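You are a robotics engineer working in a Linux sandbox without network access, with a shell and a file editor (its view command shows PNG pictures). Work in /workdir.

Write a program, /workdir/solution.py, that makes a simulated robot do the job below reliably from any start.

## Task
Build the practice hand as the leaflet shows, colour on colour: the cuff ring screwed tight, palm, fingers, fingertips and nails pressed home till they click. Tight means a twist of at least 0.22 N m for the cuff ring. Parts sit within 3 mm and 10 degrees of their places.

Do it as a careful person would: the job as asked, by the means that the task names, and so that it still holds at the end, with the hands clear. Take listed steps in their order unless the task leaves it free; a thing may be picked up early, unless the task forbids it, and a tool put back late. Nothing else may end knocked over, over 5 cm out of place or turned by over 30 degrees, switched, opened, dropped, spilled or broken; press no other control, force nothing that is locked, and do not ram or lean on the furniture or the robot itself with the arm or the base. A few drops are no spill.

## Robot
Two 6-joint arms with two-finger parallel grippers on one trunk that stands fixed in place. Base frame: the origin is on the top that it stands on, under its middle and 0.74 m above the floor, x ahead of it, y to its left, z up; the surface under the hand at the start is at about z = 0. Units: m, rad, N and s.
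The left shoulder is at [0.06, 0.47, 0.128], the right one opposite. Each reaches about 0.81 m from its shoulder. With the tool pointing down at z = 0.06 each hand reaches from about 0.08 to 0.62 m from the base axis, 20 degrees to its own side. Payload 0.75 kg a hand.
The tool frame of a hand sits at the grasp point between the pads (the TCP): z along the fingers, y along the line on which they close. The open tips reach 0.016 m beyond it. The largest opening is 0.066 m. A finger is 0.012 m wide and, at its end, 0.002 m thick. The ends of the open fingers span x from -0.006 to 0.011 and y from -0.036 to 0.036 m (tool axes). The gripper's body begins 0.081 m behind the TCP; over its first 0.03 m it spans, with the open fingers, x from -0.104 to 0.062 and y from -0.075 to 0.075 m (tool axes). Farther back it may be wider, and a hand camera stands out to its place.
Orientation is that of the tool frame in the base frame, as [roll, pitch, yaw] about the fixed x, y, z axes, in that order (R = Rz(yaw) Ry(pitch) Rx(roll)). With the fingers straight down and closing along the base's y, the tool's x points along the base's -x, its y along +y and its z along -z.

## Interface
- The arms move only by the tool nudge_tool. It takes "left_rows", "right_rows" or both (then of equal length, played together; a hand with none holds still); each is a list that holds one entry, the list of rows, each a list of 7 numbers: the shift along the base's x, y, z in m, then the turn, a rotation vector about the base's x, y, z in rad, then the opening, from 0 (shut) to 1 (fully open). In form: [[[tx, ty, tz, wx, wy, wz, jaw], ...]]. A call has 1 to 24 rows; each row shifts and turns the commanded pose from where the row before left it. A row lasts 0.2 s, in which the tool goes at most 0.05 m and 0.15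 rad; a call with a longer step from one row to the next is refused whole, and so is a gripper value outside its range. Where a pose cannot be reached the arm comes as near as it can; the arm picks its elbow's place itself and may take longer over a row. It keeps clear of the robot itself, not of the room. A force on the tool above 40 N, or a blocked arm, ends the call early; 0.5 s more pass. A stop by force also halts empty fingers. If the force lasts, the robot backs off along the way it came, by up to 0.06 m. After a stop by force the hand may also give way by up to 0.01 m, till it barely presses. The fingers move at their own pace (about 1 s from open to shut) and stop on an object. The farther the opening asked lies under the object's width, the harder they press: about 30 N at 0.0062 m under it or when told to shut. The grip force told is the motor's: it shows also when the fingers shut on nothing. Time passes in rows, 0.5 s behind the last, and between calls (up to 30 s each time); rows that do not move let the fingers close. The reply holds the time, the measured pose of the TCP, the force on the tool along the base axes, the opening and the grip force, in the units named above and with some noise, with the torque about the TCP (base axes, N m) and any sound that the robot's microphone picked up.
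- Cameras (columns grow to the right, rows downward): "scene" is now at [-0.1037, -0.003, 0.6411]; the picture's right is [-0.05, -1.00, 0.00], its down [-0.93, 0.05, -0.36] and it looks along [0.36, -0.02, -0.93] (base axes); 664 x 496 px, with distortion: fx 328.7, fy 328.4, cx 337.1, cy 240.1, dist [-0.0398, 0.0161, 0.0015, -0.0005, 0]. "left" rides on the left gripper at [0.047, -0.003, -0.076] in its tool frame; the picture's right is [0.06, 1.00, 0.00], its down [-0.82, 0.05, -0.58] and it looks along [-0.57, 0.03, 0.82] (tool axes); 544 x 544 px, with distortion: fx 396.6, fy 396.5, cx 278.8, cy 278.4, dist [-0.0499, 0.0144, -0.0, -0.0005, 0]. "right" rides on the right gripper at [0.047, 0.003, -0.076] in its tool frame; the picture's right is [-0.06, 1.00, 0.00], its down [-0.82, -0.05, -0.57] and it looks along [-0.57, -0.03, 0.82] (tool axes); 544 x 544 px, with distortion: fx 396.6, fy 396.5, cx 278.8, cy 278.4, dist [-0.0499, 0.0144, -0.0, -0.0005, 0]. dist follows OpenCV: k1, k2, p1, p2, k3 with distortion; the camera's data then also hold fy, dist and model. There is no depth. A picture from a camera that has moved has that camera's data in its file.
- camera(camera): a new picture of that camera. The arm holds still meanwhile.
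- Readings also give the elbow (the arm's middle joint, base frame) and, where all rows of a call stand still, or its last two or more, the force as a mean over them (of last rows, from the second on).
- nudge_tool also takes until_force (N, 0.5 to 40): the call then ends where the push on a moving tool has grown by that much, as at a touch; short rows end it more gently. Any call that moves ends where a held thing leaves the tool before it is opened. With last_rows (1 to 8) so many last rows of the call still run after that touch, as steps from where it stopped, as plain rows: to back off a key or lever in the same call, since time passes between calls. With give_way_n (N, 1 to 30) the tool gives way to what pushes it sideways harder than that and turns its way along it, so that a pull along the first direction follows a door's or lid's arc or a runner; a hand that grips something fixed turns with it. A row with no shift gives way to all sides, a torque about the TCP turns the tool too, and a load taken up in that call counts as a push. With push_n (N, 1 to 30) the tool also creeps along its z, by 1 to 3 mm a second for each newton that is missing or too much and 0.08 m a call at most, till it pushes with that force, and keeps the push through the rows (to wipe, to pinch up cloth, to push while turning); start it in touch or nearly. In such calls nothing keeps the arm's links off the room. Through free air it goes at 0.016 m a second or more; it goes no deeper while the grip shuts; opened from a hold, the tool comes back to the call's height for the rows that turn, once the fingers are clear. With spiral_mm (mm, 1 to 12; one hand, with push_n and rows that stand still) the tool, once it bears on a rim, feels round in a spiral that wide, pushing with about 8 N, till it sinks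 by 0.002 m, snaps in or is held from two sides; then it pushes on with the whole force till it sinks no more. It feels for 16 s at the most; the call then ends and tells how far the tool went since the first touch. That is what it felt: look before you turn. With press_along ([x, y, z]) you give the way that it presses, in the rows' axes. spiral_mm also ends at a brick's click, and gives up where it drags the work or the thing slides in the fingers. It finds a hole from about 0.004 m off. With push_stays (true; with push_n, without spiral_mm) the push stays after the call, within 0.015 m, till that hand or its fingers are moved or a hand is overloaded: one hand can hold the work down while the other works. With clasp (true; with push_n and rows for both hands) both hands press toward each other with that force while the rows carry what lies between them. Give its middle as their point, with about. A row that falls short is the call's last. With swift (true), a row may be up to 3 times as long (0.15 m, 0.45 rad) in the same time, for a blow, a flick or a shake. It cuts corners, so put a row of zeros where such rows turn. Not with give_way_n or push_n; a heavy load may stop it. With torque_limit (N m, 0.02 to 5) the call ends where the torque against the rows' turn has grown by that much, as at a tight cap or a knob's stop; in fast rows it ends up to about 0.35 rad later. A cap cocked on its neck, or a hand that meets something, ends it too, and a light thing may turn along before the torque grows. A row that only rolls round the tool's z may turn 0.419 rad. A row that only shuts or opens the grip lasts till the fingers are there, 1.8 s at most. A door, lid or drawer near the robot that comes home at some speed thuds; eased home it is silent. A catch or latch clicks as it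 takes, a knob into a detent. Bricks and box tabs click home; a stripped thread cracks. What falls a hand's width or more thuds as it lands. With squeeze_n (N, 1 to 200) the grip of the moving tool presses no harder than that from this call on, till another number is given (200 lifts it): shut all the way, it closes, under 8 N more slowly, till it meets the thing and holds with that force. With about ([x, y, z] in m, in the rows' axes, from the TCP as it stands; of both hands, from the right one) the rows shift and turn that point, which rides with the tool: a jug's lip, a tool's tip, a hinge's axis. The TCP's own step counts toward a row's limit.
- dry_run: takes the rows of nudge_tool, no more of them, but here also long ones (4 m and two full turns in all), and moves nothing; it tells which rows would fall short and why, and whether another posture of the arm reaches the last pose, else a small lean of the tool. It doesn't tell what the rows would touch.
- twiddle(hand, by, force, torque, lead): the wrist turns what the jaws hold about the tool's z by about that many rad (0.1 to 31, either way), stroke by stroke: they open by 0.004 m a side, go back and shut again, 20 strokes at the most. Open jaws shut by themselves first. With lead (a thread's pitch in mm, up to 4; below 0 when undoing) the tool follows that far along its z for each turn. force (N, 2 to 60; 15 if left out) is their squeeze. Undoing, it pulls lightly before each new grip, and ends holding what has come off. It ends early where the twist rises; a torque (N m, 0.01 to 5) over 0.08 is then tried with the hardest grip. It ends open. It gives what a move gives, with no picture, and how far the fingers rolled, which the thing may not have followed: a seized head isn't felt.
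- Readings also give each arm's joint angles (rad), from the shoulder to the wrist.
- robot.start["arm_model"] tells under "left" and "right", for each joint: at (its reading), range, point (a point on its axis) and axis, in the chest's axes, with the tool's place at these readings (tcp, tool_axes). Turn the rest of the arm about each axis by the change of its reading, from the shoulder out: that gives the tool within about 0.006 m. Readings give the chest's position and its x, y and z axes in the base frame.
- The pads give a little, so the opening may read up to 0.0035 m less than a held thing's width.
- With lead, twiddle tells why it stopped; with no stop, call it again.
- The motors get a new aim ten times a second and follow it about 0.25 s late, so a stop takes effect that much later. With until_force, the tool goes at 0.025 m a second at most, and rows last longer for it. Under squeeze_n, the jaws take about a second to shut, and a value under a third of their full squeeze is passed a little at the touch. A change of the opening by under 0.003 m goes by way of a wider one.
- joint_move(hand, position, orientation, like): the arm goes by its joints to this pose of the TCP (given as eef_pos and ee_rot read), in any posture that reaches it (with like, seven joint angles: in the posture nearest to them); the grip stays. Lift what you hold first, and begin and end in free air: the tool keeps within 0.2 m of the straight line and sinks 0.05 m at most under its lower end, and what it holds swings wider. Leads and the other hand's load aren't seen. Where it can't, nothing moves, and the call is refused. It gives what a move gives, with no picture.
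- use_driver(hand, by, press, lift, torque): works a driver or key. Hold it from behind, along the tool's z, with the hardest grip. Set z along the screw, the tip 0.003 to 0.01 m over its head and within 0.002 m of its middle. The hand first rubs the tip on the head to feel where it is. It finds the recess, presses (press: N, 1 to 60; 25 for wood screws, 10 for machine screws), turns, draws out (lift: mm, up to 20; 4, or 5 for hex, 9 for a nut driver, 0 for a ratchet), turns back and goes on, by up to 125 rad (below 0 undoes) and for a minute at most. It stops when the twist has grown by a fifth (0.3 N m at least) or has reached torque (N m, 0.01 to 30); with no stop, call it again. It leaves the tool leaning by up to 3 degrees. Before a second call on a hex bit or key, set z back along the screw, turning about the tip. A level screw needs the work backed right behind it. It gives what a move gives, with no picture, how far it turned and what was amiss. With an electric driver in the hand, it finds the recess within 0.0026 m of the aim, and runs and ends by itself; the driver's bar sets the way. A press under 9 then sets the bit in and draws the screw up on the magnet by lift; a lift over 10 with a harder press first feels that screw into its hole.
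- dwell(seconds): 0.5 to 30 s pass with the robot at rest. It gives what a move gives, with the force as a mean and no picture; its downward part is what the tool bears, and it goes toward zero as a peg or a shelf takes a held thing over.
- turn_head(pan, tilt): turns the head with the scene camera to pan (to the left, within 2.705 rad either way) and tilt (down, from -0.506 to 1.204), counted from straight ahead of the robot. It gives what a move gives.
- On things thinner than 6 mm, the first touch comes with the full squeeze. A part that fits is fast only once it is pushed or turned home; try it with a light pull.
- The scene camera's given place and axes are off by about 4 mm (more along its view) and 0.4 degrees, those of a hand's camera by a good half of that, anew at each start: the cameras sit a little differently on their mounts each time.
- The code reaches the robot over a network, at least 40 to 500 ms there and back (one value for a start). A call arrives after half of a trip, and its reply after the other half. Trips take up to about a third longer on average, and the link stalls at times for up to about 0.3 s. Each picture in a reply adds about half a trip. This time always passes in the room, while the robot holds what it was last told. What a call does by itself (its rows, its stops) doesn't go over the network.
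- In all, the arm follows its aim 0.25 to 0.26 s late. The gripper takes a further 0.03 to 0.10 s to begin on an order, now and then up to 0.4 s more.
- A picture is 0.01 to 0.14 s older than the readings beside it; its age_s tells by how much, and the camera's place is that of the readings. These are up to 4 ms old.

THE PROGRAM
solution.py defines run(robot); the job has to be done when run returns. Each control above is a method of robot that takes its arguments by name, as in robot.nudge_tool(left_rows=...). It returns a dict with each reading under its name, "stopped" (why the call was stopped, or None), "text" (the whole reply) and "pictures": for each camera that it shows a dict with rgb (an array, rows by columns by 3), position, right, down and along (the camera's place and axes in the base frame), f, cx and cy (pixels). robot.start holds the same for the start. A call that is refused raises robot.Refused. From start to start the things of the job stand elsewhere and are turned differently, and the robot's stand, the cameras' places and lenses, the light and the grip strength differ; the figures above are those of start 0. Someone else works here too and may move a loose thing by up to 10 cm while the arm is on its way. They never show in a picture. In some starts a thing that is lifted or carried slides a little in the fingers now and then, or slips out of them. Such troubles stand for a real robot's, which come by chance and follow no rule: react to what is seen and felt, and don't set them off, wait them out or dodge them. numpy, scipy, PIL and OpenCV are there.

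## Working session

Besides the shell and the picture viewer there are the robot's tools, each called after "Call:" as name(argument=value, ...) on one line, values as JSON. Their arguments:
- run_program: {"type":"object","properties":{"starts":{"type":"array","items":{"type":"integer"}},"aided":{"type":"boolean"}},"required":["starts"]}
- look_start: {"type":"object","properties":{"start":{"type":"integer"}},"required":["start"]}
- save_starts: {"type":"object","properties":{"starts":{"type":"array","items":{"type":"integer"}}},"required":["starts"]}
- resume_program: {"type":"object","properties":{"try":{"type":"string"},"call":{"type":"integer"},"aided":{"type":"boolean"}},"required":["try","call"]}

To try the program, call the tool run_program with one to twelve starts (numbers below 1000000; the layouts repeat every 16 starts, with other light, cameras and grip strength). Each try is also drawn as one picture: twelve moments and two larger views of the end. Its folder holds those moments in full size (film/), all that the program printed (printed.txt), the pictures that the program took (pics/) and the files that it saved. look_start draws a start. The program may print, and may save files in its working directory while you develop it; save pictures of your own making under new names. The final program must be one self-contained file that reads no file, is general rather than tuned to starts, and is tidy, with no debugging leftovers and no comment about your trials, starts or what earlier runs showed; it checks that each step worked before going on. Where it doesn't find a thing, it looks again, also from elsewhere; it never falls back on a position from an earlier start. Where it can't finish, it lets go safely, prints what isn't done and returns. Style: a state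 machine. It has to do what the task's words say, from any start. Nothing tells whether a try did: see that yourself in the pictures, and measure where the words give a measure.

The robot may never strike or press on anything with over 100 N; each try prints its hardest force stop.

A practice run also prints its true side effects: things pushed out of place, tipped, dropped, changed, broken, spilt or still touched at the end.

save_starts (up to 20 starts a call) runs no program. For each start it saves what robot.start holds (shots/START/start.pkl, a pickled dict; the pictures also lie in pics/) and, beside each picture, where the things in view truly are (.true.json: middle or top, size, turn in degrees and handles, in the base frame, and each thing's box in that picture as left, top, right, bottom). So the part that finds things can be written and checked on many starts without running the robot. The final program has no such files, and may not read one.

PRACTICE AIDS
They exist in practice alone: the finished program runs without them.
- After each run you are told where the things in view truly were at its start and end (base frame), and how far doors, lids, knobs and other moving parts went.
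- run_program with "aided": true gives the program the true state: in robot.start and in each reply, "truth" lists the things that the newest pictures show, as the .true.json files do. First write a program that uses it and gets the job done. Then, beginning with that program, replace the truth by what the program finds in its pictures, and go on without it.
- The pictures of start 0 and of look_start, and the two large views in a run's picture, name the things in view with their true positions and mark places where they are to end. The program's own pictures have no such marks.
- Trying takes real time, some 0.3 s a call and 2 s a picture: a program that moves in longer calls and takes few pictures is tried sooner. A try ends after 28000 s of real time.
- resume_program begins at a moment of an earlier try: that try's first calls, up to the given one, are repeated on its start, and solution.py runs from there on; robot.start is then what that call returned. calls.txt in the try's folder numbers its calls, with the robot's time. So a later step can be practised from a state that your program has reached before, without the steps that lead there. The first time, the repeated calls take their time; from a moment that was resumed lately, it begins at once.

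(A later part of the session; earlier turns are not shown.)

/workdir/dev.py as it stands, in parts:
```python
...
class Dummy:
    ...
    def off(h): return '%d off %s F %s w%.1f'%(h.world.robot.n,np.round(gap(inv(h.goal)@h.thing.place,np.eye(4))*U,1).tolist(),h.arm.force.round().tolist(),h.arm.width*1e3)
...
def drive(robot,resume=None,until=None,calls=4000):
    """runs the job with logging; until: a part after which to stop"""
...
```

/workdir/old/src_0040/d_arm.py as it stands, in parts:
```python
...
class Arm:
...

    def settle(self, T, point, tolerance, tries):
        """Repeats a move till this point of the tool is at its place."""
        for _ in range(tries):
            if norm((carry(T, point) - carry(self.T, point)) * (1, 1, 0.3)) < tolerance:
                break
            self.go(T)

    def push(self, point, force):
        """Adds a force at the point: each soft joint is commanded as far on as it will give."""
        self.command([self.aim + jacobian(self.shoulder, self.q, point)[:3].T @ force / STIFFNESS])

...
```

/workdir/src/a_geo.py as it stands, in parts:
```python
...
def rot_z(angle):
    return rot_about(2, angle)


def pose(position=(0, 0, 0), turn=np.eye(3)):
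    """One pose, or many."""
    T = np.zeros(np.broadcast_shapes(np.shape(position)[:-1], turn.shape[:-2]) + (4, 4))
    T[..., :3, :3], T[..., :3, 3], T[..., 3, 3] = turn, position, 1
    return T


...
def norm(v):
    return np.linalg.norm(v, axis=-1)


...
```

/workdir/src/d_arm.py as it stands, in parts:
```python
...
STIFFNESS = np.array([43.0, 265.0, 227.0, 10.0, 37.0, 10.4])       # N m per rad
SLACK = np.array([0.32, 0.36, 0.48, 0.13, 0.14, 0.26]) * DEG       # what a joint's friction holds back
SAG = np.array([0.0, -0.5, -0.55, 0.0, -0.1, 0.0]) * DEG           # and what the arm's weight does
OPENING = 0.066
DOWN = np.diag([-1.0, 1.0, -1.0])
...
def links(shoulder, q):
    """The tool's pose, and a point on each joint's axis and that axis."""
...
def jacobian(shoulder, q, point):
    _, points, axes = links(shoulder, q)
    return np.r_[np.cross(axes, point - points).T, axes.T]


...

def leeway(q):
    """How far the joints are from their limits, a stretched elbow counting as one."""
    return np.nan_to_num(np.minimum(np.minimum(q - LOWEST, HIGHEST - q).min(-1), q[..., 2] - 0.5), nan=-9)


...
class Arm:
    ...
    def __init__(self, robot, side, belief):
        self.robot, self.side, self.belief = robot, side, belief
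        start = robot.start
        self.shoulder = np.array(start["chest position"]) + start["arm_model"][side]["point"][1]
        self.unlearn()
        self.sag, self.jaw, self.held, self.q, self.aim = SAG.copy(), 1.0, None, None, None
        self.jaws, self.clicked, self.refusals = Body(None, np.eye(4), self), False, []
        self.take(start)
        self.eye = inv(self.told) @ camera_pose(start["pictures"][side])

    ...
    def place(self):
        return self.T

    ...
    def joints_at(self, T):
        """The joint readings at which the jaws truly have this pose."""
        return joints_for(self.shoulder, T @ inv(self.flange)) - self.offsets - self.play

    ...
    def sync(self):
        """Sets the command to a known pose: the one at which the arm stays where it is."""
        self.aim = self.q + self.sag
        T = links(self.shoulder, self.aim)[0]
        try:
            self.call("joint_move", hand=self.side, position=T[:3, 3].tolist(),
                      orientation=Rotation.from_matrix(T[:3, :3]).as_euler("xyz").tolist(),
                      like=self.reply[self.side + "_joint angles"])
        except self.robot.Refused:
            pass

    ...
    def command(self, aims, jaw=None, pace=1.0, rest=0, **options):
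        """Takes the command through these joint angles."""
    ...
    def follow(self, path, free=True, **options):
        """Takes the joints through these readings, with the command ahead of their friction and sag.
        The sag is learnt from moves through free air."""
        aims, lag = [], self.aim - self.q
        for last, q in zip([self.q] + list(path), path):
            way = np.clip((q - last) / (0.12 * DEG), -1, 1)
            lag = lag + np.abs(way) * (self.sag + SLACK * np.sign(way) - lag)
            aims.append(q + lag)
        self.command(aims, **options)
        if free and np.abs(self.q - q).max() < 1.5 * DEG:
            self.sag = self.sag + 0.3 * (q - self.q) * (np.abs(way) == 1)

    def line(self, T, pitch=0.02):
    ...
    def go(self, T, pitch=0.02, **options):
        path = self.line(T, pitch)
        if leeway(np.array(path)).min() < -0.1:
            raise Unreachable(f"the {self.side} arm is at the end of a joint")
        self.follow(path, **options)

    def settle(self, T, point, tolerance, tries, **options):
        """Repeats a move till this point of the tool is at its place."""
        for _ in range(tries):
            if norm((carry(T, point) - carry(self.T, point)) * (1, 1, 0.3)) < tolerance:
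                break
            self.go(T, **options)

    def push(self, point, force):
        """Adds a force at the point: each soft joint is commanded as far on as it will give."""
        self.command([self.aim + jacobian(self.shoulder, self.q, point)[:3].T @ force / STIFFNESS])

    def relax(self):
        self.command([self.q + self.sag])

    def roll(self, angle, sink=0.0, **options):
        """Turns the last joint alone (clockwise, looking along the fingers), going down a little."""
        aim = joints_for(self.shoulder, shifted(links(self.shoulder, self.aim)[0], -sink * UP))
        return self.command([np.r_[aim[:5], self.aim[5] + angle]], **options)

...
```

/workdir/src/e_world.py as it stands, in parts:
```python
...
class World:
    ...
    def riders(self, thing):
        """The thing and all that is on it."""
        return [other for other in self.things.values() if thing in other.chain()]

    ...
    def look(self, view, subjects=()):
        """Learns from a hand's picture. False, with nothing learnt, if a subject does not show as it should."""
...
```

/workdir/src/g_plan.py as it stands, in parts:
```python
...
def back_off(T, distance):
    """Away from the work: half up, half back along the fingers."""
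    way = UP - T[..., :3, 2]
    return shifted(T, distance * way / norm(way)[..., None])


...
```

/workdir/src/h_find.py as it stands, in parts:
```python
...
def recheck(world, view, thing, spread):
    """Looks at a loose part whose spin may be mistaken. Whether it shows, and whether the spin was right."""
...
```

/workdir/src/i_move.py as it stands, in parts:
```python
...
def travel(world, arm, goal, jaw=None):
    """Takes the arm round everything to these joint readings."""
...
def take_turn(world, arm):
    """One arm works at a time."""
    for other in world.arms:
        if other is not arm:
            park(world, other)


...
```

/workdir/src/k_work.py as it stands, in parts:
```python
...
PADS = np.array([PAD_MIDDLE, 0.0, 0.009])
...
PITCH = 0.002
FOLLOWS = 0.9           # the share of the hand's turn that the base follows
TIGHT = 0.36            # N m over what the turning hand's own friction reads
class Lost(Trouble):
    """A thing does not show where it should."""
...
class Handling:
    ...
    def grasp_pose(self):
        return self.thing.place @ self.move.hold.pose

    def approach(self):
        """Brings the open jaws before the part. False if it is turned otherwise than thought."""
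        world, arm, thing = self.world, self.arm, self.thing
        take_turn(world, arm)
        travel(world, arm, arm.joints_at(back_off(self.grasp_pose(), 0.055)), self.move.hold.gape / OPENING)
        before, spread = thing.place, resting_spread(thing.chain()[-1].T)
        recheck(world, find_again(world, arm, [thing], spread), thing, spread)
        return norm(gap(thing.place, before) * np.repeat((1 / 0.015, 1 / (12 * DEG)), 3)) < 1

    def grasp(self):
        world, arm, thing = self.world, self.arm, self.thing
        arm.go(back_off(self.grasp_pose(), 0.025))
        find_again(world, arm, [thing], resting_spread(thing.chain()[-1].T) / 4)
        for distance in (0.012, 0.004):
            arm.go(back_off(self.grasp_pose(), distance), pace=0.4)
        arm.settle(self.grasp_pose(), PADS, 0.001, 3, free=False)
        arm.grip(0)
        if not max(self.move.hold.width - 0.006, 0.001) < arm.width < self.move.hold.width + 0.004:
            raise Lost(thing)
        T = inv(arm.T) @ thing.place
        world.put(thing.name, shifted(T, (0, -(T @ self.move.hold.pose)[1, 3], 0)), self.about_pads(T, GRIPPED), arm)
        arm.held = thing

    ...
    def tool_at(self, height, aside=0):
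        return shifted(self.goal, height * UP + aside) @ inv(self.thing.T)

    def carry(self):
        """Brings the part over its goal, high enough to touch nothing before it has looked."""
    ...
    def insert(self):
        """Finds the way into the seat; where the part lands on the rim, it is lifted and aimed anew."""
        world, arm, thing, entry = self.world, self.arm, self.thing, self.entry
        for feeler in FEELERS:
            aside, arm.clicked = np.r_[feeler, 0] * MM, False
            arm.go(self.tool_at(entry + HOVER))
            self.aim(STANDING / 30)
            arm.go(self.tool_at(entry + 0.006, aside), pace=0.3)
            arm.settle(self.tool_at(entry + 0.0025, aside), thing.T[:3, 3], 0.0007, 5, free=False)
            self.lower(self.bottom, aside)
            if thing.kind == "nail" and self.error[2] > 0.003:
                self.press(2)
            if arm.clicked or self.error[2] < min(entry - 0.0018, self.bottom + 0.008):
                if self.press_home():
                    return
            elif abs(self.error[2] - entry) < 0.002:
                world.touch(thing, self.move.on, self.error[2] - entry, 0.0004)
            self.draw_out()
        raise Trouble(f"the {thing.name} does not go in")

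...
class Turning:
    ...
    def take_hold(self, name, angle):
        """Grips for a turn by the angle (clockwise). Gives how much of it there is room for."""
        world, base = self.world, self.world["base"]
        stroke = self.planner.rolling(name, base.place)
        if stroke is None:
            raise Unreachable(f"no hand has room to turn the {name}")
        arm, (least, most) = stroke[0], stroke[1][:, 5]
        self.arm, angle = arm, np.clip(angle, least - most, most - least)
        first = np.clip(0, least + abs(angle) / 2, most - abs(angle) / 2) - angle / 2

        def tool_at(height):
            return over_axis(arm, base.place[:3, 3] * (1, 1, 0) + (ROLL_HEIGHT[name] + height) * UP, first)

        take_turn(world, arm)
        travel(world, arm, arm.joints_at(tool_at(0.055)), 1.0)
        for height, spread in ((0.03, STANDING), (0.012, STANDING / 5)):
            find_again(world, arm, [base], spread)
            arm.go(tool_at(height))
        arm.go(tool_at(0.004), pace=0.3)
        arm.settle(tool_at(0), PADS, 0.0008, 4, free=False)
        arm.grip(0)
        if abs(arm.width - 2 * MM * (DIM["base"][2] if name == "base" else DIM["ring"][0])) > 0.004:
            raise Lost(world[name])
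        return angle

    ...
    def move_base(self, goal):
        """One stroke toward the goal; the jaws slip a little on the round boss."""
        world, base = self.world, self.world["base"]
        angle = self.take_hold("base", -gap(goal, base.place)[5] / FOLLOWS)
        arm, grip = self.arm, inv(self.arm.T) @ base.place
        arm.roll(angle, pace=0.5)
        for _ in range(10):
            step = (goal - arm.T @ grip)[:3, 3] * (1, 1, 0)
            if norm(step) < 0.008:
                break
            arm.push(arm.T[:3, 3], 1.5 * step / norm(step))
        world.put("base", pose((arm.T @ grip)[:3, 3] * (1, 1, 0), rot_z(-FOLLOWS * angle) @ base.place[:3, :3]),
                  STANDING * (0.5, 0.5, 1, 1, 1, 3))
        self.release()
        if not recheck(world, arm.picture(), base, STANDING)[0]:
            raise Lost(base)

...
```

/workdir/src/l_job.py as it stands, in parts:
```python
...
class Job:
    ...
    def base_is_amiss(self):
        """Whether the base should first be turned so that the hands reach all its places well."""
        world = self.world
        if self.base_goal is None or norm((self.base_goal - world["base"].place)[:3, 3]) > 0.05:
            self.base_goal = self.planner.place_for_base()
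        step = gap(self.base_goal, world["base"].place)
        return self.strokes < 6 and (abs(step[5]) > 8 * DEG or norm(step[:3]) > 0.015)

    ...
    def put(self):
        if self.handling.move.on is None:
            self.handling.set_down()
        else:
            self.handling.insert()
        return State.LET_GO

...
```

```bash
cd /workdir; sed -n '150,240p' src/h_find.py; cat src/j_survey.py
```

```text
            if outside(x, y) < block[6]:
                return 2 * block[5]
    return 0.0


def resting(world, view, shape, turn, pixel):
    """The pose in which a part so turned rests with its middle behind this pixel."""
    high = -((shape.points - shape.middle) @ turn[2]).min()
    ground = ground_under(world, view.on_plane(pixel, high + DIM["board"][2] * MM)[0])
    return pose(view.on_plane(pixel, high + ground)[0] - turn @ shape.middle, turn)


def overlap(view, bodies, body):
    """How well the body's colours cover the same in the picture, and stop at its outline."""
    drawing = Drawing(view, bodies)
    owner, stuff = drawing.body[drawing.ranks], drawing.stuff[drawing.ranks]
    own = owner == bodies.index(body)
    near = (cv2.dilate(own.astype(np.uint8), np.ones((25, 25), np.uint8)) > 0) & (own | (stuff != SKIN)) & (stuff != JAW)
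    shares = []
    for kinds in ((SKIN,), (RED, YELLOW, GREEN, BLUE, PURPLE), (GOLD,)):
        drawn = {kind: (own & (stuff == kind))[near] for kind in kinds}
        pairs = [(is_kind, view.mask(kind)[near]) for kind, is_kind in drawn.items() if is_kind.any()]
        if pairs:
            shares.append(sum(seen[is_kind].sum() for is_kind, seen in pairs)
                          / sum(np.maximum(is_kind, seen).sum() for is_kind, seen in pairs))
    return np.mean(shares) if shares else 0.0


def try_poses(view, around, name, poses, shape=None):
    """Fits a part to the picture from each of these poses."""
    guesses = []
    for T in poses:
        upright = tilt_of(T) < 0.2
        thing = Body(shape or shape_of(name), T)
        spread = [0.008, 0.008, 0.0015] + ([1 * DEG, 1 * DEG, 20 * DEG] if upright else [12 * DEG] * 3)
        fit(view, around + [thing], [view.carrier, thing], covariance([1e-6] * 6 + spread), (9, 6, 4, 3, 2, 2))
        score = thing.match * (thing.seen > 15)
        guesses.append(Guess(score + 0.3 * overlap(view, around + [thing], thing), name, thing.T,
                             (thing.match - 0.35) * thing.seen))
    return guesses


def recognise(world, view, around, blob, names):
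    """Which of the named parts the blob is and how it rests, or None."""
    pixel, rough = blob.pixels.mean(0), []
    area = np.zeros(view.size[::-1], np.uint8)
    area[tuple(blob.pixels.T[::-1])] = 1
    area = cv2.dilate(area, np.ones((7, 7), np.uint8)) > 0
    for name in names:
        shape, (colour, _, kind) = shape_of(name), name.rpartition(" ")
        length = (shape.high - shape.low).max()
        mark = PAINT[colour] if colour else GOLD if kind == "ring" else SKIN
        if blob.size < SMALLEST[kind] or blob.size > 1.7 * length or view.mask(mark)[area].sum() < 8:
            continue
        reach = int(25 + 0.5 * abs(length - blob.length) * np.sqrt(len(blob.pixels)) / blob.size)
        for turns in rests_of(name):
            thing = Body(shape, resting(world, view, shape, turns[0], pixel))
            shift, score = slide(view, around + [thing], [thing], min(reach, 100))
            rough.append((score, name, [resting(world, view, shape, turn, pixel + shift) for turn in turns]))
    rough.sort(key=lambda entry: -entry[0])
    tried = [entry for k, entry in enumerate(rough) if k < 3 or k < 60 and len(entry[2]) > 1 and tilt_of(entry[2][0]) < 0.2]
    guesses = [guess for score, name, poses in tried if score > 0.5 * rough[0][0]
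               for guess in try_poses(view, around, name, poses)]
    return max(guesses, key=lambda guess: guess.score, default=None)


def respin(world, view, thing):
    """The thing's pose if the picture shows it turned about its own axis, else None."""
    middle = pose(thing.shape.middle * (1, 1, 0))
    poses = thing.place @ middle @ pose(turn=rot_z(SPINS)) @ inv(middle)
    guesses = try_poses(view, world.backdrop(view, [thing]), thing.name, poses, thing.shape)
    as_thought = [guess.evidence for guess in guesses if norm(gap(guess.T, thing.place)[3:]) < 12 * DEG]
    best = max(guesses, key=lambda guess: guess.evidence)
    return best.T if best.evidence > max(as_thought + [10]) + 3 else None


def recheck(world, view, thing, spread):
    """Looks at a loose part whose spin may be mistaken. Whether it shows, and whether the spin was right."""
    shows, turned = world.look(view, [thing]), None
    if thing.kind in ("base", "wrist", "finger", "tip") and len(world.riders(thing)) == 1:
        turned = respin(world, view, thing)
    if turned is None or norm(carry(turned, thing.shape.middle) - thing.middle) > 0.01:
        return shows, True
    spin = heading((inv(thing.place) @ turned)[:3, 0])
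    middle = pose(thing.shape.middle * (1, 1, 0))
    world.put(thing.name, thing.T @ middle @ pose(turn=rot_z(spin)) @ inv(middle), spread, thing.on)
    return world.look(view, [thing]), False
# ---------------------------------------------------------------- surveying the table

SURE = 0.75             # the score from which a part counts as recognised
ROUGHLY = np.array([0.011, 0.011, 0.0002, 0.15 * DEG, 0.15 * DEG, 3 * DEG])
IN_SLOT = np.array([0.0003, 0.0003, 0.0002, 1.5 * DEG, 1 * DEG, 2 * DEG])


def laid(T, z):
    """T stood upright at this height."""
    return pose([T[0, 3], T[1, 3], z], rot_z(heading(T[:3, 0])))


def resting_spread(T):
    return STANDING if tilt_of(T) < 0.2 else LYING


class Survey:
    """The scene camera shows where something stands; a hand's camera then tells what it is."""

    def __init__(self, world):
        self.world, self.glances = world, []

    def missing(self, but=()):
        return [name for name in PARTS if name not in self.world.things and kind_of(name) not in but]

    def glance(self, point, distance, shun=(), **options):
        """A close look, from another side than the last looks at that spot."""
        before = [bearing for spot, bearing in self.glances if norm(spot - point) < 0.025][-2:]
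        view = look_at(self.world, point, distance, shun=[*before, *shun], **options)
        self.glances.append((point, heading(view.T[:3, 2])))
        return view

    def overview(self):
        """The scene camera's picture, with the arms out of its way."""
        for arm in sorted(self.world.arms, key=lambda arm: -abs(arm.T[1, 3])):
            park(self.world, arm)
        return self.world.head.picture()

    def run(self, doubted=()):
        """Things may be moved meanwhile, so it goes on till a new overview shows nothing new."""
        if self.world.table is None:
            self.lay_out()
        for again in range(4):
            scene = self.overview()
            if self.check(scene, () if again else doubted) and not self.missing():
                break
            self.find_nails()
            self.follow_up(lambda: self.blobs(scene))
            if again == 2:
                self.sweep()
        self.blobs(scene)

    def lay_out(self):
        """Finds the boards, the leaflet and the base. Both arms then agree with the scene camera on the base."""
        world = self.world
        seen = self.place_boards(self.overview(), ROUGHLY)
        found = self.find_base(seen)
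        scene = self.overview()
        if not found or norm(self.slabs(scene)["base"][:3, 3] - seen[:3, 3]) > 0.007:
            world.forget(world["base"])
            for arm in world.arms:
                arm.unlearn()
            raise Trouble("the base is not where the scene camera showed it")
        world.head.T = shifted(world.head.T, world["base"].place[:3, 3] - seen[:3, 3])
        self.place_boards(scene, STANDING)
        slots = carry(world["nail board"].place, [slot_of(k)[:3, 3] for k in range(5)])
        self.follow_up(lambda: [blob for blob in self.blobs(scene) if blob.size > 0.04
                                or norm(slots - blob.point).min() > 0.03], ("nail",))
        self.align(scene)
        self.find_nails()

    def place_boards(self, scene, spread):
        T, score = find_leaflet(scene)
        if score > 0.5:
            self.world.put("leaflet", T, spread)
        slabs = self.slabs(scene)
        for name in ("nail board", "finger board"):
            self.world.put(name, slabs[name], spread)
        self.blobs(scene)
        return slabs["base"]

    def slabs(self, scene):
        first, second, base = (T for T, _ in find_slabs(scene, self.world))
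        return dict(zip(("nail board", "finger board", "base"), (*tell_boards(scene, (first, second)), base)))

    def align(self, scene):
        """Corrects the scene camera by the things now known, and notes how far the table surely reaches."""
        world = self.world
        bodies = [Body(thing.shape, thing.place) for thing in world.things.values() if thing.name in PARTS + ["base"]]
        fit(scene, bodies, [world.head], covariance([0.005] * 3 + [0.5 * DEG] * 3), (5, 4, 3, 2, 2))
        self.place_boards(scene, STANDING / 2)
        corners = [point for thing in world.things.values() for point in carry(thing.place, thing.shape.points)
                   if point[2] < 0.015] + [arm.shoulder + (0.1, 0, 0) for arm in world.arms]
        world.table = cv2.convexHull(np.array(corners, np.float32)[:, :2].copy())

    def check(self, scene, doubted):
        """Looks again at whatever does not seem to be where it was. True if nothing has moved."""
        world, slabs, calm = self.world, self.slabs(scene), True
        moved = [name for name, T in slabs.items() if norm(T[:3, 3] - world[name].place[:3, 3]) > 0.012]
        for name in set(moved) - {"base"}:
            world.put(name, slabs[name], ROUGHLY)
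        self.blobs(scene)
        if ("base" in moved or world["base"] in doubted) and not self.confirm(world["base"]):
            if not self.find_base(pose(slabs["base"][:3, 3], world["base"].place[:3, :3])):
                raise Trouble("the base is not to be seen")
            return False
        things = list(world.things.values())
        drawing, colourful = Drawing(scene, things), traits(scene.rgb)[1] > 0.16
        owner = np.where(np.isin(drawing.stuff, (WHITE, ANY)), -1, drawing.body)[drawing.ranks]
        for k, thing in enumerate(things):
            faded = (owner == k).sum() > 20 and colourful[owner == k].mean() < 0.4
            if thing.name in PARTS and thing in world.things.values() and (faded or thing in doubted):
                if not self.confirm(thing):
                    world.forget(thing)
                    calm = False
        return calm

    def confirm(self, thing):
        """Whether a close look shows the thing at about its place."""
        world = self.world
        for _ in range(3):
            view = self.glance(thing.middle, viewing_distance(thing), leave_out=world.riders(thing))
            world.belief.loosen(thing.chain()[-1], STANDING / 2)
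            if world.look(view, [thing]) and thing.match > thing.least_match + 0.08:
                return True
        return False

    def find_base(self, T):
        world = self.world
        found = self.find_turn(world.put("base", T, ROUGHLY * (1, 1, 1, 1, 1, 4)), [[arm] for arm in world.arms], 0)
        world.base_home = world["base"].place[:3, 3]
        return found

    def find_turn(self, thing, arms=(), agreed=1):
        """Looks at an upright thing from one side after another, till two looks agree on how it is turned."""
        world = self.world
        for chosen in [*arms] + [world.arms] * 4:
            try:
                view = self.glance(thing.middle, viewing_distance(thing), arms=chosen, leave_out=world.riders(thing))
            except Unreachable:
                continue
            world.belief.loosen(thing, STANDING * (0.2, 0.2, 0, 0, 0, 2))
            shows, as_thought = recheck(world, view, thing, STANDING)
            agreed = shows * (agreed * as_thought + 1)
            if agreed == 2:
                return True
        return False

    def blobs(self, view):
        """The colourful patches that nothing known explains. Until they are known they are kept clear of."""
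        world = self.world
        blobs = find_blobs(view, [thing for thing in world.things.values() if thing.name in PARTS + ["leaflet"]])
        known = Obstacles([post(0, 0, 0.01, 0, 0.01)] + [block for thing in world.things.values() if thing.name in PARTS
                                                        for block in blocks_of(thing.shape, thing.place)])
        world.strangers = [post(*blob.point[:2], *((0.025, 0, 0.06) if blob.length < 0.075 else (0.07, 0, 0.115)))
                           for blob in blobs if self.missing() or known.room(blob.point[None, None], 0, 0.05)[0] > 0.03]
        return blobs

    def follow_up(self, blobs_now, but=()):
        """Examines the blobs, the nearest first and each at most twice, till no part is missing."""
        examined = []
        while self.missing(but):
            def effort(blob):
                tries = sum(norm(point - blob.point) < 0.015 for point in examined)
                return tries + min(norm(blob.point - arm.T[:3, 3]) + 0.3 * is_parked(arm) for arm in self.world.arms)

            blob = min(blobs_now(), key=effort, default=None)
            if blob is None or effort(blob) >= 2:
                return
            examined.append(blob.point)
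            try:
                self.examine(blob)
            except Unreachable:
                continue

    def examine(self, seen):
        world = self.world
        view = self.glance(seen.point + UP * 0.25 * max(seen.length - 0.05, 0), np.clip(2.2 * seen.length, 0.15, 0.24))
        world.look(view)
        around = world.backdrop(view)
        blobs = [blob for blob in find_blobs(view, [body for body in around if body.shape.stuff[0] != DARK])
                 if norm(blob.point - seen.point) < 0.04 + blob.size]
        for blob in sorted(blobs, key=lambda blob: norm(blob.point - seen.point) - blob.size)[:2]:
            guess = recognise(world, view, around, blob, self.missing())
            if guess and guess.score > SURE and self.note(view, guess):
                return

    def note(self, view, guess):
        world, upright = self.world, tilt_of(guess.T) < 0.2
        T = laid(guess.T, ground_under(world, guess.T[:3, 3])) if upright else guess.T
        thing = world.put(guess.name, T, resting_spread(T))
        if not recheck(world, view, thing, resting_spread(T))[0]:
            world.forget(thing)
            return False
        if upright and thing.kind == "tip":
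            self.find_turn(thing)
        return True

    def find_nails(self):
        """Looks which nail stands in each slot of the board."""
        world, board = self.world, self.world["nail board"]
        for k in [2, 1, 0, 3, 4] * 2:
            names = [name for name in self.missing() if kind_of(name) == "nail"]
            if not names or any(norm(nail.T[:3, 3] - slot_of(k)[:3, 3]) < 0.01 for nail in world.riders(board)):
                continue
            point, along = carry(board.place @ slot_of(k), (0, 0, 0.015)), heading(board.place[:3, 0])
            view = self.glance(point, 0.15, shun=(along, along + np.pi))
            around, best = world.backdrop(view), (0.9 * SURE, None, None)
            for name in names:
                for T in slot_of(k) @ pose(turn=rot_z(np.array([0, np.pi]))):
                    nail = Body(shape_of(name, ("tab",)), board.place @ T)
                    shift, _ = slide(view, around + [nail], [nail], 60)
                    moved = shifted(nail.T, view.on_plane(view.project(point) + shift, point[2])[0] - point)
                    guess = try_poses(view, around, name, [moved], nail.shape)[0]
                    score = guess.score - (norm(guess.T[:3, 3] - nail.T[:3, 3]) / 0.04) ** 2
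                    best = max(best, (score, name, T), key=lambda entry: entry[0])
            if best[1]:
                nail = world.put(best[1], best[2], IN_SLOT, board)
                world.belief.loosen(board, STANDING / 3)
                if not world.look(view, [nail]):
                    world.forget(nail)

    def sweep(self):
        """Searches with the hands' cameras where the scene camera does not see."""
        world = self.world
        for y in (0.0, -0.16, -0.32, 0.16, 0.32):
            for x in (0.1, 0.24, 0.38):
                if not self.missing():
                    return
                try:
                    view = self.glance(np.array([x, y, 0.0]), 0.27)
                except Unreachable:
                    continue
                known = [body for body in world.backdrop(view) if body.shape.stuff[0] != DARK]
                blobs = [blob for blob in find_blobs(view, known) if norm(blob.point[:2] - (x, y)) < 0.14]
                self.follow_up(lambda: blobs)


def viewing_distance(thing):
    return np.clip(2.2 * (thing.shape.high - thing.shape.low).max(), 0.14, 0.22)
```

```bash
cd /workdir; grep -n "SAG\|SLACK\|\.sag" src/*.py dev.py | grep -v d_arm; grep -v '^  recognise' runs/029_start0/log.txt | cut -c1-170 | grep -n 'move_base\|settle\|#.*APPROACH\|TRUE\|stopped'
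```

```text
43:    settle 105 [0.5, -0.7, 0.2]
46:    move_base left [ 2.72  0.54  0.11 -0.14  0.04  1.53] [('base', [0.158, -0.006, 0.019], 15.0, 0, [0.0, 0.038])]
48:#112 APPROACH the wrist l 0.3 L12 b180
53:    settle 119 [0.1, 0.5, 2.3]
63:    settle 130 [0.3, -0.1, -1.0]
68:    let_go TRUE wrist [0.0, 0.0, -0.0, 0.0] tilt 0
71:#139 APPROACH the ring l 3.7 L0 b130
76:    settle 148 [-0.3, 1.1, -0.8]
86:    settle 160 [0.0, 0.2, 0.7]
91:    let_go TRUE ring [0.0, 0.0, 4.0, 9.0] tilt 0
97:    settle 183 [0.4, -0.4, 1.6]
111:    settle 207 [0.4, -0.3, 1.4]
125:    settle 233 [0.8, 0.1, -0.1]
127:   [237 nudge_tool] stopped in row 7 (left hand): the torque grew by the amount asked; RESET
136:#248 APPROACH the palm r 4.8 L12 b0 ->(0.07,-0.18)
141:    settle 259 [-0.2, -0.6, -0.8]
151:    let_go TRUE palm [-128.0, -148.0, -62.0, 80.0] tilt 0
153:#273 APPROACH the palm r 0.0 L0 b0
158:    settle 280 [-0.0, 0.6, -0.5]
170:    settle 294 [-1.4, -0.1, -2.1]
176:    settle 300 [-0.1, -0.1, -2.0]
182:    let_go TRUE palm [-2.0, 1.0, -0.0, 1.0] tilt 0
```

```bash
cd /workdir; cp -r src old/src_0200; python3 - <<'EOF'
import re
def sub(f,a,b,n=1):
    s=open(f).read(); assert s.count(a)>=1,(f,a); s=s.replace(a,b) if n==0 else s.replace(a,b,n); open(f,'w').write(s)
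f='src/d_arm.py'
sub(f,'''SLACK = np.array([0.32, 0.36, 0.48, 0.13, 0.14, 0.26]) * DEG       # what a joint's friction holds back
SAG = np.array([0.0, -0.5, -0.55, 0.0, -0.1, 0.0]) * DEG           # and what the arm's weight does
''','''SAG = np.array([0.0, 2.23, 2.12, 12.0, 8.8, 0.0]) * DEG            # per metre that the hand's weight has as a lever
SLACK = np.array([0.31, 0.04, 0.02, 0.1, 0.08, 0.32]) * DEG        # what a joint's friction holds back without load
''')
sub(f,'''def leeway(q):''','''def lag_of(q):
    """How far the command must lead the joints against the arm's weight, and how much more against friction."""
    T, points, _ = links(np.zeros(3), q)
    sag = SAG * jacobian(np.zeros(3), q, points[3] + 0.03 * T[:3, 2])[2]
    return sag, SLACK + 0.64 * np.abs(sag)


def leeway(q):''')
sub(f,"self.sag, self.jaw, self.held, self.q, self.aim = SAG.copy(), 1.0, None, None, None","self.bias, self.jaw, self.held, self.q, self.aim = np.zeros(6), 1.0, None, None, None")
sub(f,"        self.aim = self.q + self.sag\n","        self.aim, self.bias = self.q + lag_of(self.q)[0], np.zeros(6)\n")
sub(f,'''        The sag is learnt from moves through free air."""
        aims, lag = [], self.aim - self.q
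        for last, q in zip([self.q] + list(path), path):
            way = np.clip((q - last) / (0.12 * DEG), -1, 1)
            lag = lag + np.abs(way) * (self.sag + SLACK * np.sign(way) - lag)
            aims.append(q + lag)
        self.command(aims, **options)
        if free and np.abs(self.q - q).max() < 1.5 * DEG:
            self.sag = self.sag + 0.3 * (q - self.q) * (np.abs(way) == 1)
''','''        What error is left after moves through free air, as from a load, is learnt as a bias."""
        sag, slack = lag_of(self.q)
        aims, lead = [], np.clip((self.aim - self.q - sag - self.bias) / slack, -1, 1)
        for last, q in zip([self.q] + list(path), path):
            way, (sag, slack) = np.clip((q - last) / (0.12 * DEG), -1, 1), lag_of(q)
            lead = lead + np.abs(way) * (np.sign(way) - lead)
            aims.append(q + sag + self.bias + lead * slack)
        self.command(aims, **options)
        if free and np.abs(self.q - q).max() < 1.5 * DEG:
            self.bias = self.bias + 0.25 * (q - self.q) * (np.abs(way) == 1)
''')
sub(f,'''    def settle(self, T, point, tolerance, tries, **options):
        """Repeats a move till this point of the tool is at its place."""
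        for _ in range(tries):
            if norm((carry(T, point) - carry(self.T, point)) * (1, 1, 0.3)) < tolerance:
                break
            self.go(T, **options)
''','''    def settle(self, T, point, tolerance, tries):
        """Repeats a move till this point of the tool is at its place. False if it stays far off."""
        def error():
            return norm((carry(T, point) - carry(self.T, point)) * (1, 1, 0.4))

        for _ in range(tries):
            if error() > tolerance:
                self.go(T)
        return error() < 0.0025
''')
sub(f,"self.command([self.q + self.sag])","self.command([self.q + lag_of(self.q)[0] + self.bias])")
f='src/k_work.py'
sub(f,'''        arm.settle(self.grasp_pose(), PADS, 0.001, 3, free=False)
''','''        if not arm.settle(self.grasp_pose(), PADS, 0.001, 4):
            raise Lost(thing)
''')
sub(f,"0.0007, 5, free=False)","0.0007, 5)")
sub(f,'''        arm.settle(tool_at(0), PADS, 0.0008, 4, free=False)
''','''        if not arm.settle(tool_at(0), PADS, 0.0008, 4):
            raise Lost(world[name])
''')
sub(f,"FOLLOWS = 0.9           # the share of the hand's turn that the base follows","WIND_UP = 4.5 * DEG     # how far the wrist winds up before the base follows")
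sub(f,'''        """One stroke toward the goal; the jaws slip a little on the round boss."""
        world, base = self.world, self.world["base"]
        angle = self.take_hold("base", -gap(goal, base.place)[5] / FOLLOWS)
        arm, grip = self.arm, inv(self.arm.T) @ base.place
        arm.roll(angle, pace=0.5)
        for _ in range(10):
            step = (goal - arm.T @ grip)[:3, 3] * (1, 1, 0)
            if norm(step) < 0.008:
                break
            arm.push(arm.T[:3, 3], 1.5 * step / norm(step))
        world.put("base", pose((arm.T @ grip)[:3, 3] * (1, 1, 0), rot_z(-FOLLOWS * angle) @ base.place[:3, :3]),
                  STANDING * (0.5, 0.5, 1, 1, 1, 3))
''','''        """One stroke toward the goal, with the base gripped by its boss."""
        world, base = self.world, self.world["base"]
        turn = gap(base.place, goal)[5]
        angle = self.take_hold("base", turn + WIND_UP * np.sign(turn))
        arm, grip = self.arm, inv(self.arm.T) @ base.place
        arm.roll(angle, pace=0.5)
        for _ in range(16):
            step = (goal - arm.T @ grip)[:3, 3] * (1, 1, 0)
            if norm(step) < 0.012:
                break
            arm.push(arm.T[:3, 3], 2 * step / norm(step))
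        turn = rot_z(WIND_UP * np.sign(angle) - angle) @ base.place[:3, :3]
        world.put("base", pose((arm.T @ grip)[:3, 3] * (1, 1, 0), turn), STANDING * (0.5, 0.5, 1, 1, 1, 3))
''')
sub(f,'''        take_turn(world, arm)
        travel(world, arm, arm.joints_at(back_off(self.grasp_pose(), 0.055))''','''        take_turn(world, arm)
        arm.sync()
        travel(world, arm, arm.joints_at(back_off(self.grasp_pose(), 0.055))''')
sub('src/l_job.py',"or norm(step[:3]) > 0.015)","or norm(step[:3]) > 0.02)")
sub('src/j_survey.py','''            if world.look(view, [thing]) and thing.match > thing.least_match + 0.08:
                return True''','''            if recheck(world, view, thing, STANDING)[0] and thing.match > thing.least_match + 0.08:
                return True''')
sub('src/h_find.py','''    if thing.kind in ("base", "wrist", "finger", "tip") and len(world.riders(thing)) == 1:''','''    if thing.kind in ("base", "wrist", "finger", "tip") and world.riders(thing) == [thing] and not isinstance(thing.on, Thing):''')
EOF
cat > solution.py <<'EOF'
import sys; sys.path.insert(0,'/workdir')
import dev
def run(robot): dev.drive(robot,calls=1000)
EOF
python3 -c "import dev"; sed -n '1,219p' src/f_space.py
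```

```text
# ---------------------------------------------------------------- keeping clear

PLENTY = 0.03           # room beyond this is not measured
WIDE_BERTH = 0.016      # the room kept while travelling
TIGHTEST = -0.003       # the margins may be used up by this much where there is no other way


def packed(x0, x1, y0, y1, z0, z1, radius=16):
    """Balls (middle, radius) that fill a box."""
    axes = [np.linspace(a + 0.8 * radius, b - 0.8 * radius, int(np.ceil((b - a) / (1.7 * radius))))
            for a, b in ((x0, x1), (y0, y1), (z0, z1))]
    middles = np.stack(np.meshgrid(*axes), -1).reshape(-1, 3)
    return np.c_[middles, np.full(len(middles), radius)] * MM


GRIPPER = np.r_[packed(-30, 26, -75, 75, -111, -84), np.array([(52, 0, -83, 12)]) * MM,
                packed(-102, -50, -24, 24, -136, -88), packed(-60, -20, -20, 20, -150, -110, 24),
                np.array([(0, 0, z, 36) for z in (-130, -160, -195)]) * MM]


def shut_jaw():
    table, points = np.array(DIM["jaw"]), []
    for z in (15.6, 10, 4, -3, -10, -19, -29, -40, -52, -66):
        x0, x1, inner, outer = (np.interp(-z, -table[:, 0], column) for column in table.T[1:])
        points += [(x, y, z) for x in (x0, (x0 + x1) / 2, x1) for y in (inner, outer)]
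    return np.array(points) * MM


SHUT_JAW = shut_jaw()


def jaw_points(width):
    """Points all over both jaws, for one opening or many."""
    points = SHUT_JAW + np.asarray(width)[..., None, None] * (0, 0.5, 0)
    return np.concatenate([points, points * (1, -1, 1)], -2)


def limb_balls(joints):
    """Middles and radii of balls along the upper arm and the forearm."""
    shoulder, elbow, wrist = (joints[..., k, None, :] for k in (0, 2, 3))
    up, out = np.array([0.55, 0.75, 1.0])[:, None], np.arange(1, 8)[:, None] / 8
    return (np.concatenate([shoulder + up * (elbow - shoulder), elbow + out * (wrist - elbow)], -2),
            np.array([45, 45, 62, 50, 36, 36, 38, 40, 38, 40]) * MM)


def from_segment(points, a, b):
    t = np.clip(((points - a) * (b - a)).sum(-1) / ((b - a) ** 2).sum(-1), 0, 1)
    return norm(points - a - t[..., None] * (b - a))


def blocks_of(shape, T):
    return [(T @ pose(block[:3]), block[3:6], block[6]) for block in shape.blocks]


def post(x, y, radius, low, high):
    return pose([x, y, (low + high) / 2]), (radius, radius, (high - low) / 2), radius


class Obstacles:
    """Blocks with rounded upright edges, each given by its pose, half sizes and that radius."""

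    def __init__(self, blocks):
        T = np.array([block[0] for block in blocks])
        half, self.radius = np.array([block[1] for block in blocks]), np.array([block[2] for block in blocks])
        self.turn, self.core = T[:, :3, :3], half - self.radius[:, None] * (1, 1, 0)
        self.origin = np.einsum("ki,kij->kj", T[:, :3, 3], self.turn)
        extent = np.einsum("kij,kj->ki", np.abs(self.turn), half)
        self.low, self.high = T[:, :3, 3] - extent, T[:, :3, 3] + extent

    def room(self, points, radii, plenty=PLENTY):
        """For each set of balls, the least gap to a block."""
        reach = np.max(radii) + plenty
        near = (points.min(1)[:, None] - reach < self.high) & (points.max(1)[:, None] + reach > self.low)
        room, pairs = np.full(len(points), plenty), np.argwhere(near.all(-1))
        for start in range(0, len(pairs), 1000):
            n, k = pairs[start:start + 1000].T
            x, y, z = np.moveaxis(np.abs(points[n] @ self.turn[k] - self.origin[k, None]) - self.core[k, None], -1, 0)
            flat = outside(x, y) - self.radius[k, None]
            np.minimum.at(room, n, (outside(flat, z) - radii).min(1))
        return room

    def hand_room(self, T, widths):
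        room = self.room(carry(T, GRIPPER[:, :3]), GRIPPER[:, 3] + 0.004)
        for width in widths:
            room = np.minimum(room, self.room(carry(T, jaw_points(width)), 0.001))
        return room


def outside(a, b):
    return np.sqrt(np.maximum(a, 0) ** 2 + np.maximum(b, 0) ** 2) + np.minimum(np.maximum(a, b), 0)


def furniture(world):
    """The table, the camera's pole and the arms' feet, with the margin that the robot itself keeps."""
    blocks = [(pose([0.2, 0, -0.1]), (2, 2, 0.1), 0), (pose([-0.06, 0, 0.25], rot_y(-19 * DEG)), (0.034, 0.034, 0.42), 0.034),
              post(0, 0, 0.062, 0, 0.05), post(0.006, 0, 0.044, 0, 0.1)]
    for arm in world.arms:
        x, y, _ = arm.shoulder
        blocks += [post(x, y, 0.12, 0, 0.09), post(x, y, 0.085, 0, 0.175),
                   (pose([x - 0.12, y, 0.04]), (0.09, 0.085, 0.04), 0.01)]
    return blocks


class Space(Obstacles):
    """The room that one arm has, with what it holds, among all but the things left out."""

    def __init__(self, world, arm, leave_out=(), more=(), load=None):
        self.arm, self.load = arm, None
        blocks = furniture(world) + list(more) + world.strangers
        for thing in world.things.values():
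            if thing not in leave_out and arm not in thing.chain():
                blocks += blocks_of(thing.shape, thing.place)
        for other in world.arms:
            if other is not arm:
                middles, radii = limb_balls(links(other.shoulder, other.q)[1])
                balls = np.r_[np.c_[middles, radii], np.c_[carry(other.T, GRIPPER[:, :3]), GRIPPER[:, 3]],
                              [np.r_[carry(other.T, (0, 0, -0.035)), 0.055]]]
                blocks += [post(x, y, r, z - r, z + r) for x, y, z, r in balls]
        super().__init__(blocks)
        if load is not None:
            points = carry(load.T, load.shape.points)
            self.load = points[np.unique(np.round(points / 0.008), axis=0, return_index=True)[1]]

    def room_at(self, q, widths):
        """The room at each of these joint readings, with the jaws open by each of the widths."""
        arm = self.arm
        T, joints, _ = links(arm.shoulder, q + arm.offsets)
        T = T @ arm.flange
        middles, radii = limb_balls(joints)
        room = np.minimum(self.hand_room(T, widths), self.room(middles, radii + 0.004))
        if self.load is not None:
            room = np.minimum(room, self.room(carry(T, self.load), 0.001))
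        balls, radii = carry(T, GRIPPER[:-3, :3]), GRIPPER[:-3, 3]
        shoulder, elbow, wrist = (joints[:, k, None] for k in (0, 2, 3))
        own = np.minimum(from_segment(balls, shoulder, elbow) - 0.045, from_segment(balls, elbow, wrist) - 0.036)
        return np.min([room, 3 * (own - radii).min(1)] + [sweep(q, refused) - 0.012 for refused in arm.refusals], 0)

    def strain(self, poses, widths):
        """How awkward each way is: it leads through the poses in the first axis. Infinite if there is none."""
        shape = poses[0].shape[:-2]
        widths = np.array([np.broadcast_to(width, shape).ravel() for width in widths])
        q = self.arm.joints_at(np.reshape(poses, (len(poses), -1, 4, 4)))
        free = leeway(q).min(0)
        room = np.where((free > 0.02) & (np.ptp(q, axis=0).max(-1) < 1.2), PLENTY, -1)
        for stage in q:
            left = room > TIGHTEST
            if left.any():
                room[left] = np.minimum(room[left], self.room_at(stage[left], widths[:, left]))
        cost = pinch(room) + 1.5 * np.clip(1 - free / 0.25, 0, 1) ** 2 + 0.4 * np.sin(np.nan_to_num(q[0, :, 3])) ** 2
        return cost.reshape(shape)

    def free_roll(self, T):
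        """The ends of the longest roll that the open hand can make at this pose, as joint readings, or None."""
        q = np.tile(self.arm.joints_at(T), (59, 1))
        q[:, 5] = np.linspace(-2.9, 2.9, len(q))
        if leeway(q).min() < 0.02:
            return None
        blocked = np.flatnonzero(np.r_[True, self.room_at(q, [OPENING]) < 0.003, True])
        k = np.diff(blocked).argmax()
        return q[[blocked[k], blocked[k + 1] - 2]] if np.diff(blocked)[k] > 6 else None

    def clear(self, a, b, width, ends=()):
        """Whether the way from a to b keeps a wide berth, or a narrower one near the tight ends."""
        q = np.linspace(a, b, int(sweep(a, b) / 0.014) + 2)
        needed = np.full(len(q), WIDE_BERTH)
        for end, room in ends:
            needed = np.minimum(needed, room - 0.002 + 0.08 * sweep(q, end))
        return (self.room_at(q, [width]) >= needed).all()

    def route(self, start, goal, width):
        """Joint readings that lead from start to goal round everything, or None."""
        ends = list(zip((start, goal), self.room_at(np.array([start, goal]), [width])))
        if self.clear(start, goal, width, ends):
            return [goal]
        random, nodes = np.random.default_rng(0), []
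        for q in (start, goal):
            T = self.arm.pose_at(q)
            nodes += [self.arm.joints_at(shifted(T, far * (share * UP - (1 - share) * T[:3, 2])))
                      for far in (0.03, 0.07, 0.12, 0.2) for share in (0, 0.5, 1)]
            nodes += [np.r_[q[0], lift, elbow, q[3:]] for lift, elbow in ((-0.5, 1.7), (-0.1, 1.2), (-0.8, 1.5))]
        for count in (30, 150):
            nodes = np.array(nodes)
            nodes = nodes[leeway(nodes) > 0]
            a, b = nodes[random.integers(len(nodes), size=(2, count))]
            nodes = np.r_[nodes, a + random.random((count, 6)) * (b - a) + random.normal(size=(count, 6)) * 0.12]
            nodes = nodes[leeway(nodes) > 0]
            path = self.search(np.r_[[start, goal], nodes[self.room_at(nodes, [width]) > 0.3 * WIDE_BERTH]], width, ends)
            if path:
                return path
        return None

    def search(self, nodes, width, ends):
        """The shortest way from the first node to the second; links are checked only once they are wanted."""
        lengths, checked = sweep(nodes[:, None], nodes) + 0.08, set()
        for _ in range(250):
            before = dijkstra(lengths, indices=1, return_predecessors=True)[1]
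            if before[0] < 0:
                break
            path = [0]
            while path[-1] != 1:
                path.append(before[path[-1]])
            for a, b in zip(path, path[1:]):
                if (a, b) not in checked and not self.clear(nodes[a], nodes[b], width, ends):
                    lengths[a, b] = lengths[b, a] = np.inf
                    break
                checked.add((a, b))
            else:
                return list(nodes[path[1:]])
        return None


def pinch(room):
    cost = 3 * np.clip(1 - room / 0.007, 0, 1) ** 2 + 0.4 * np.clip(1 - room / 0.02, 0, 1)
    return np.where(room > TIGHTEST, cost + 10 * np.minimum(room, 0) / TIGHTEST, np.inf)


def sweep(a, b):
    """Roughly how far the hand's farthest point goes between two sets of joint angles."""
    return norm((a - b) * (0.55, 0.55, 0.45, 0.2, 0.22, 0.11))
```

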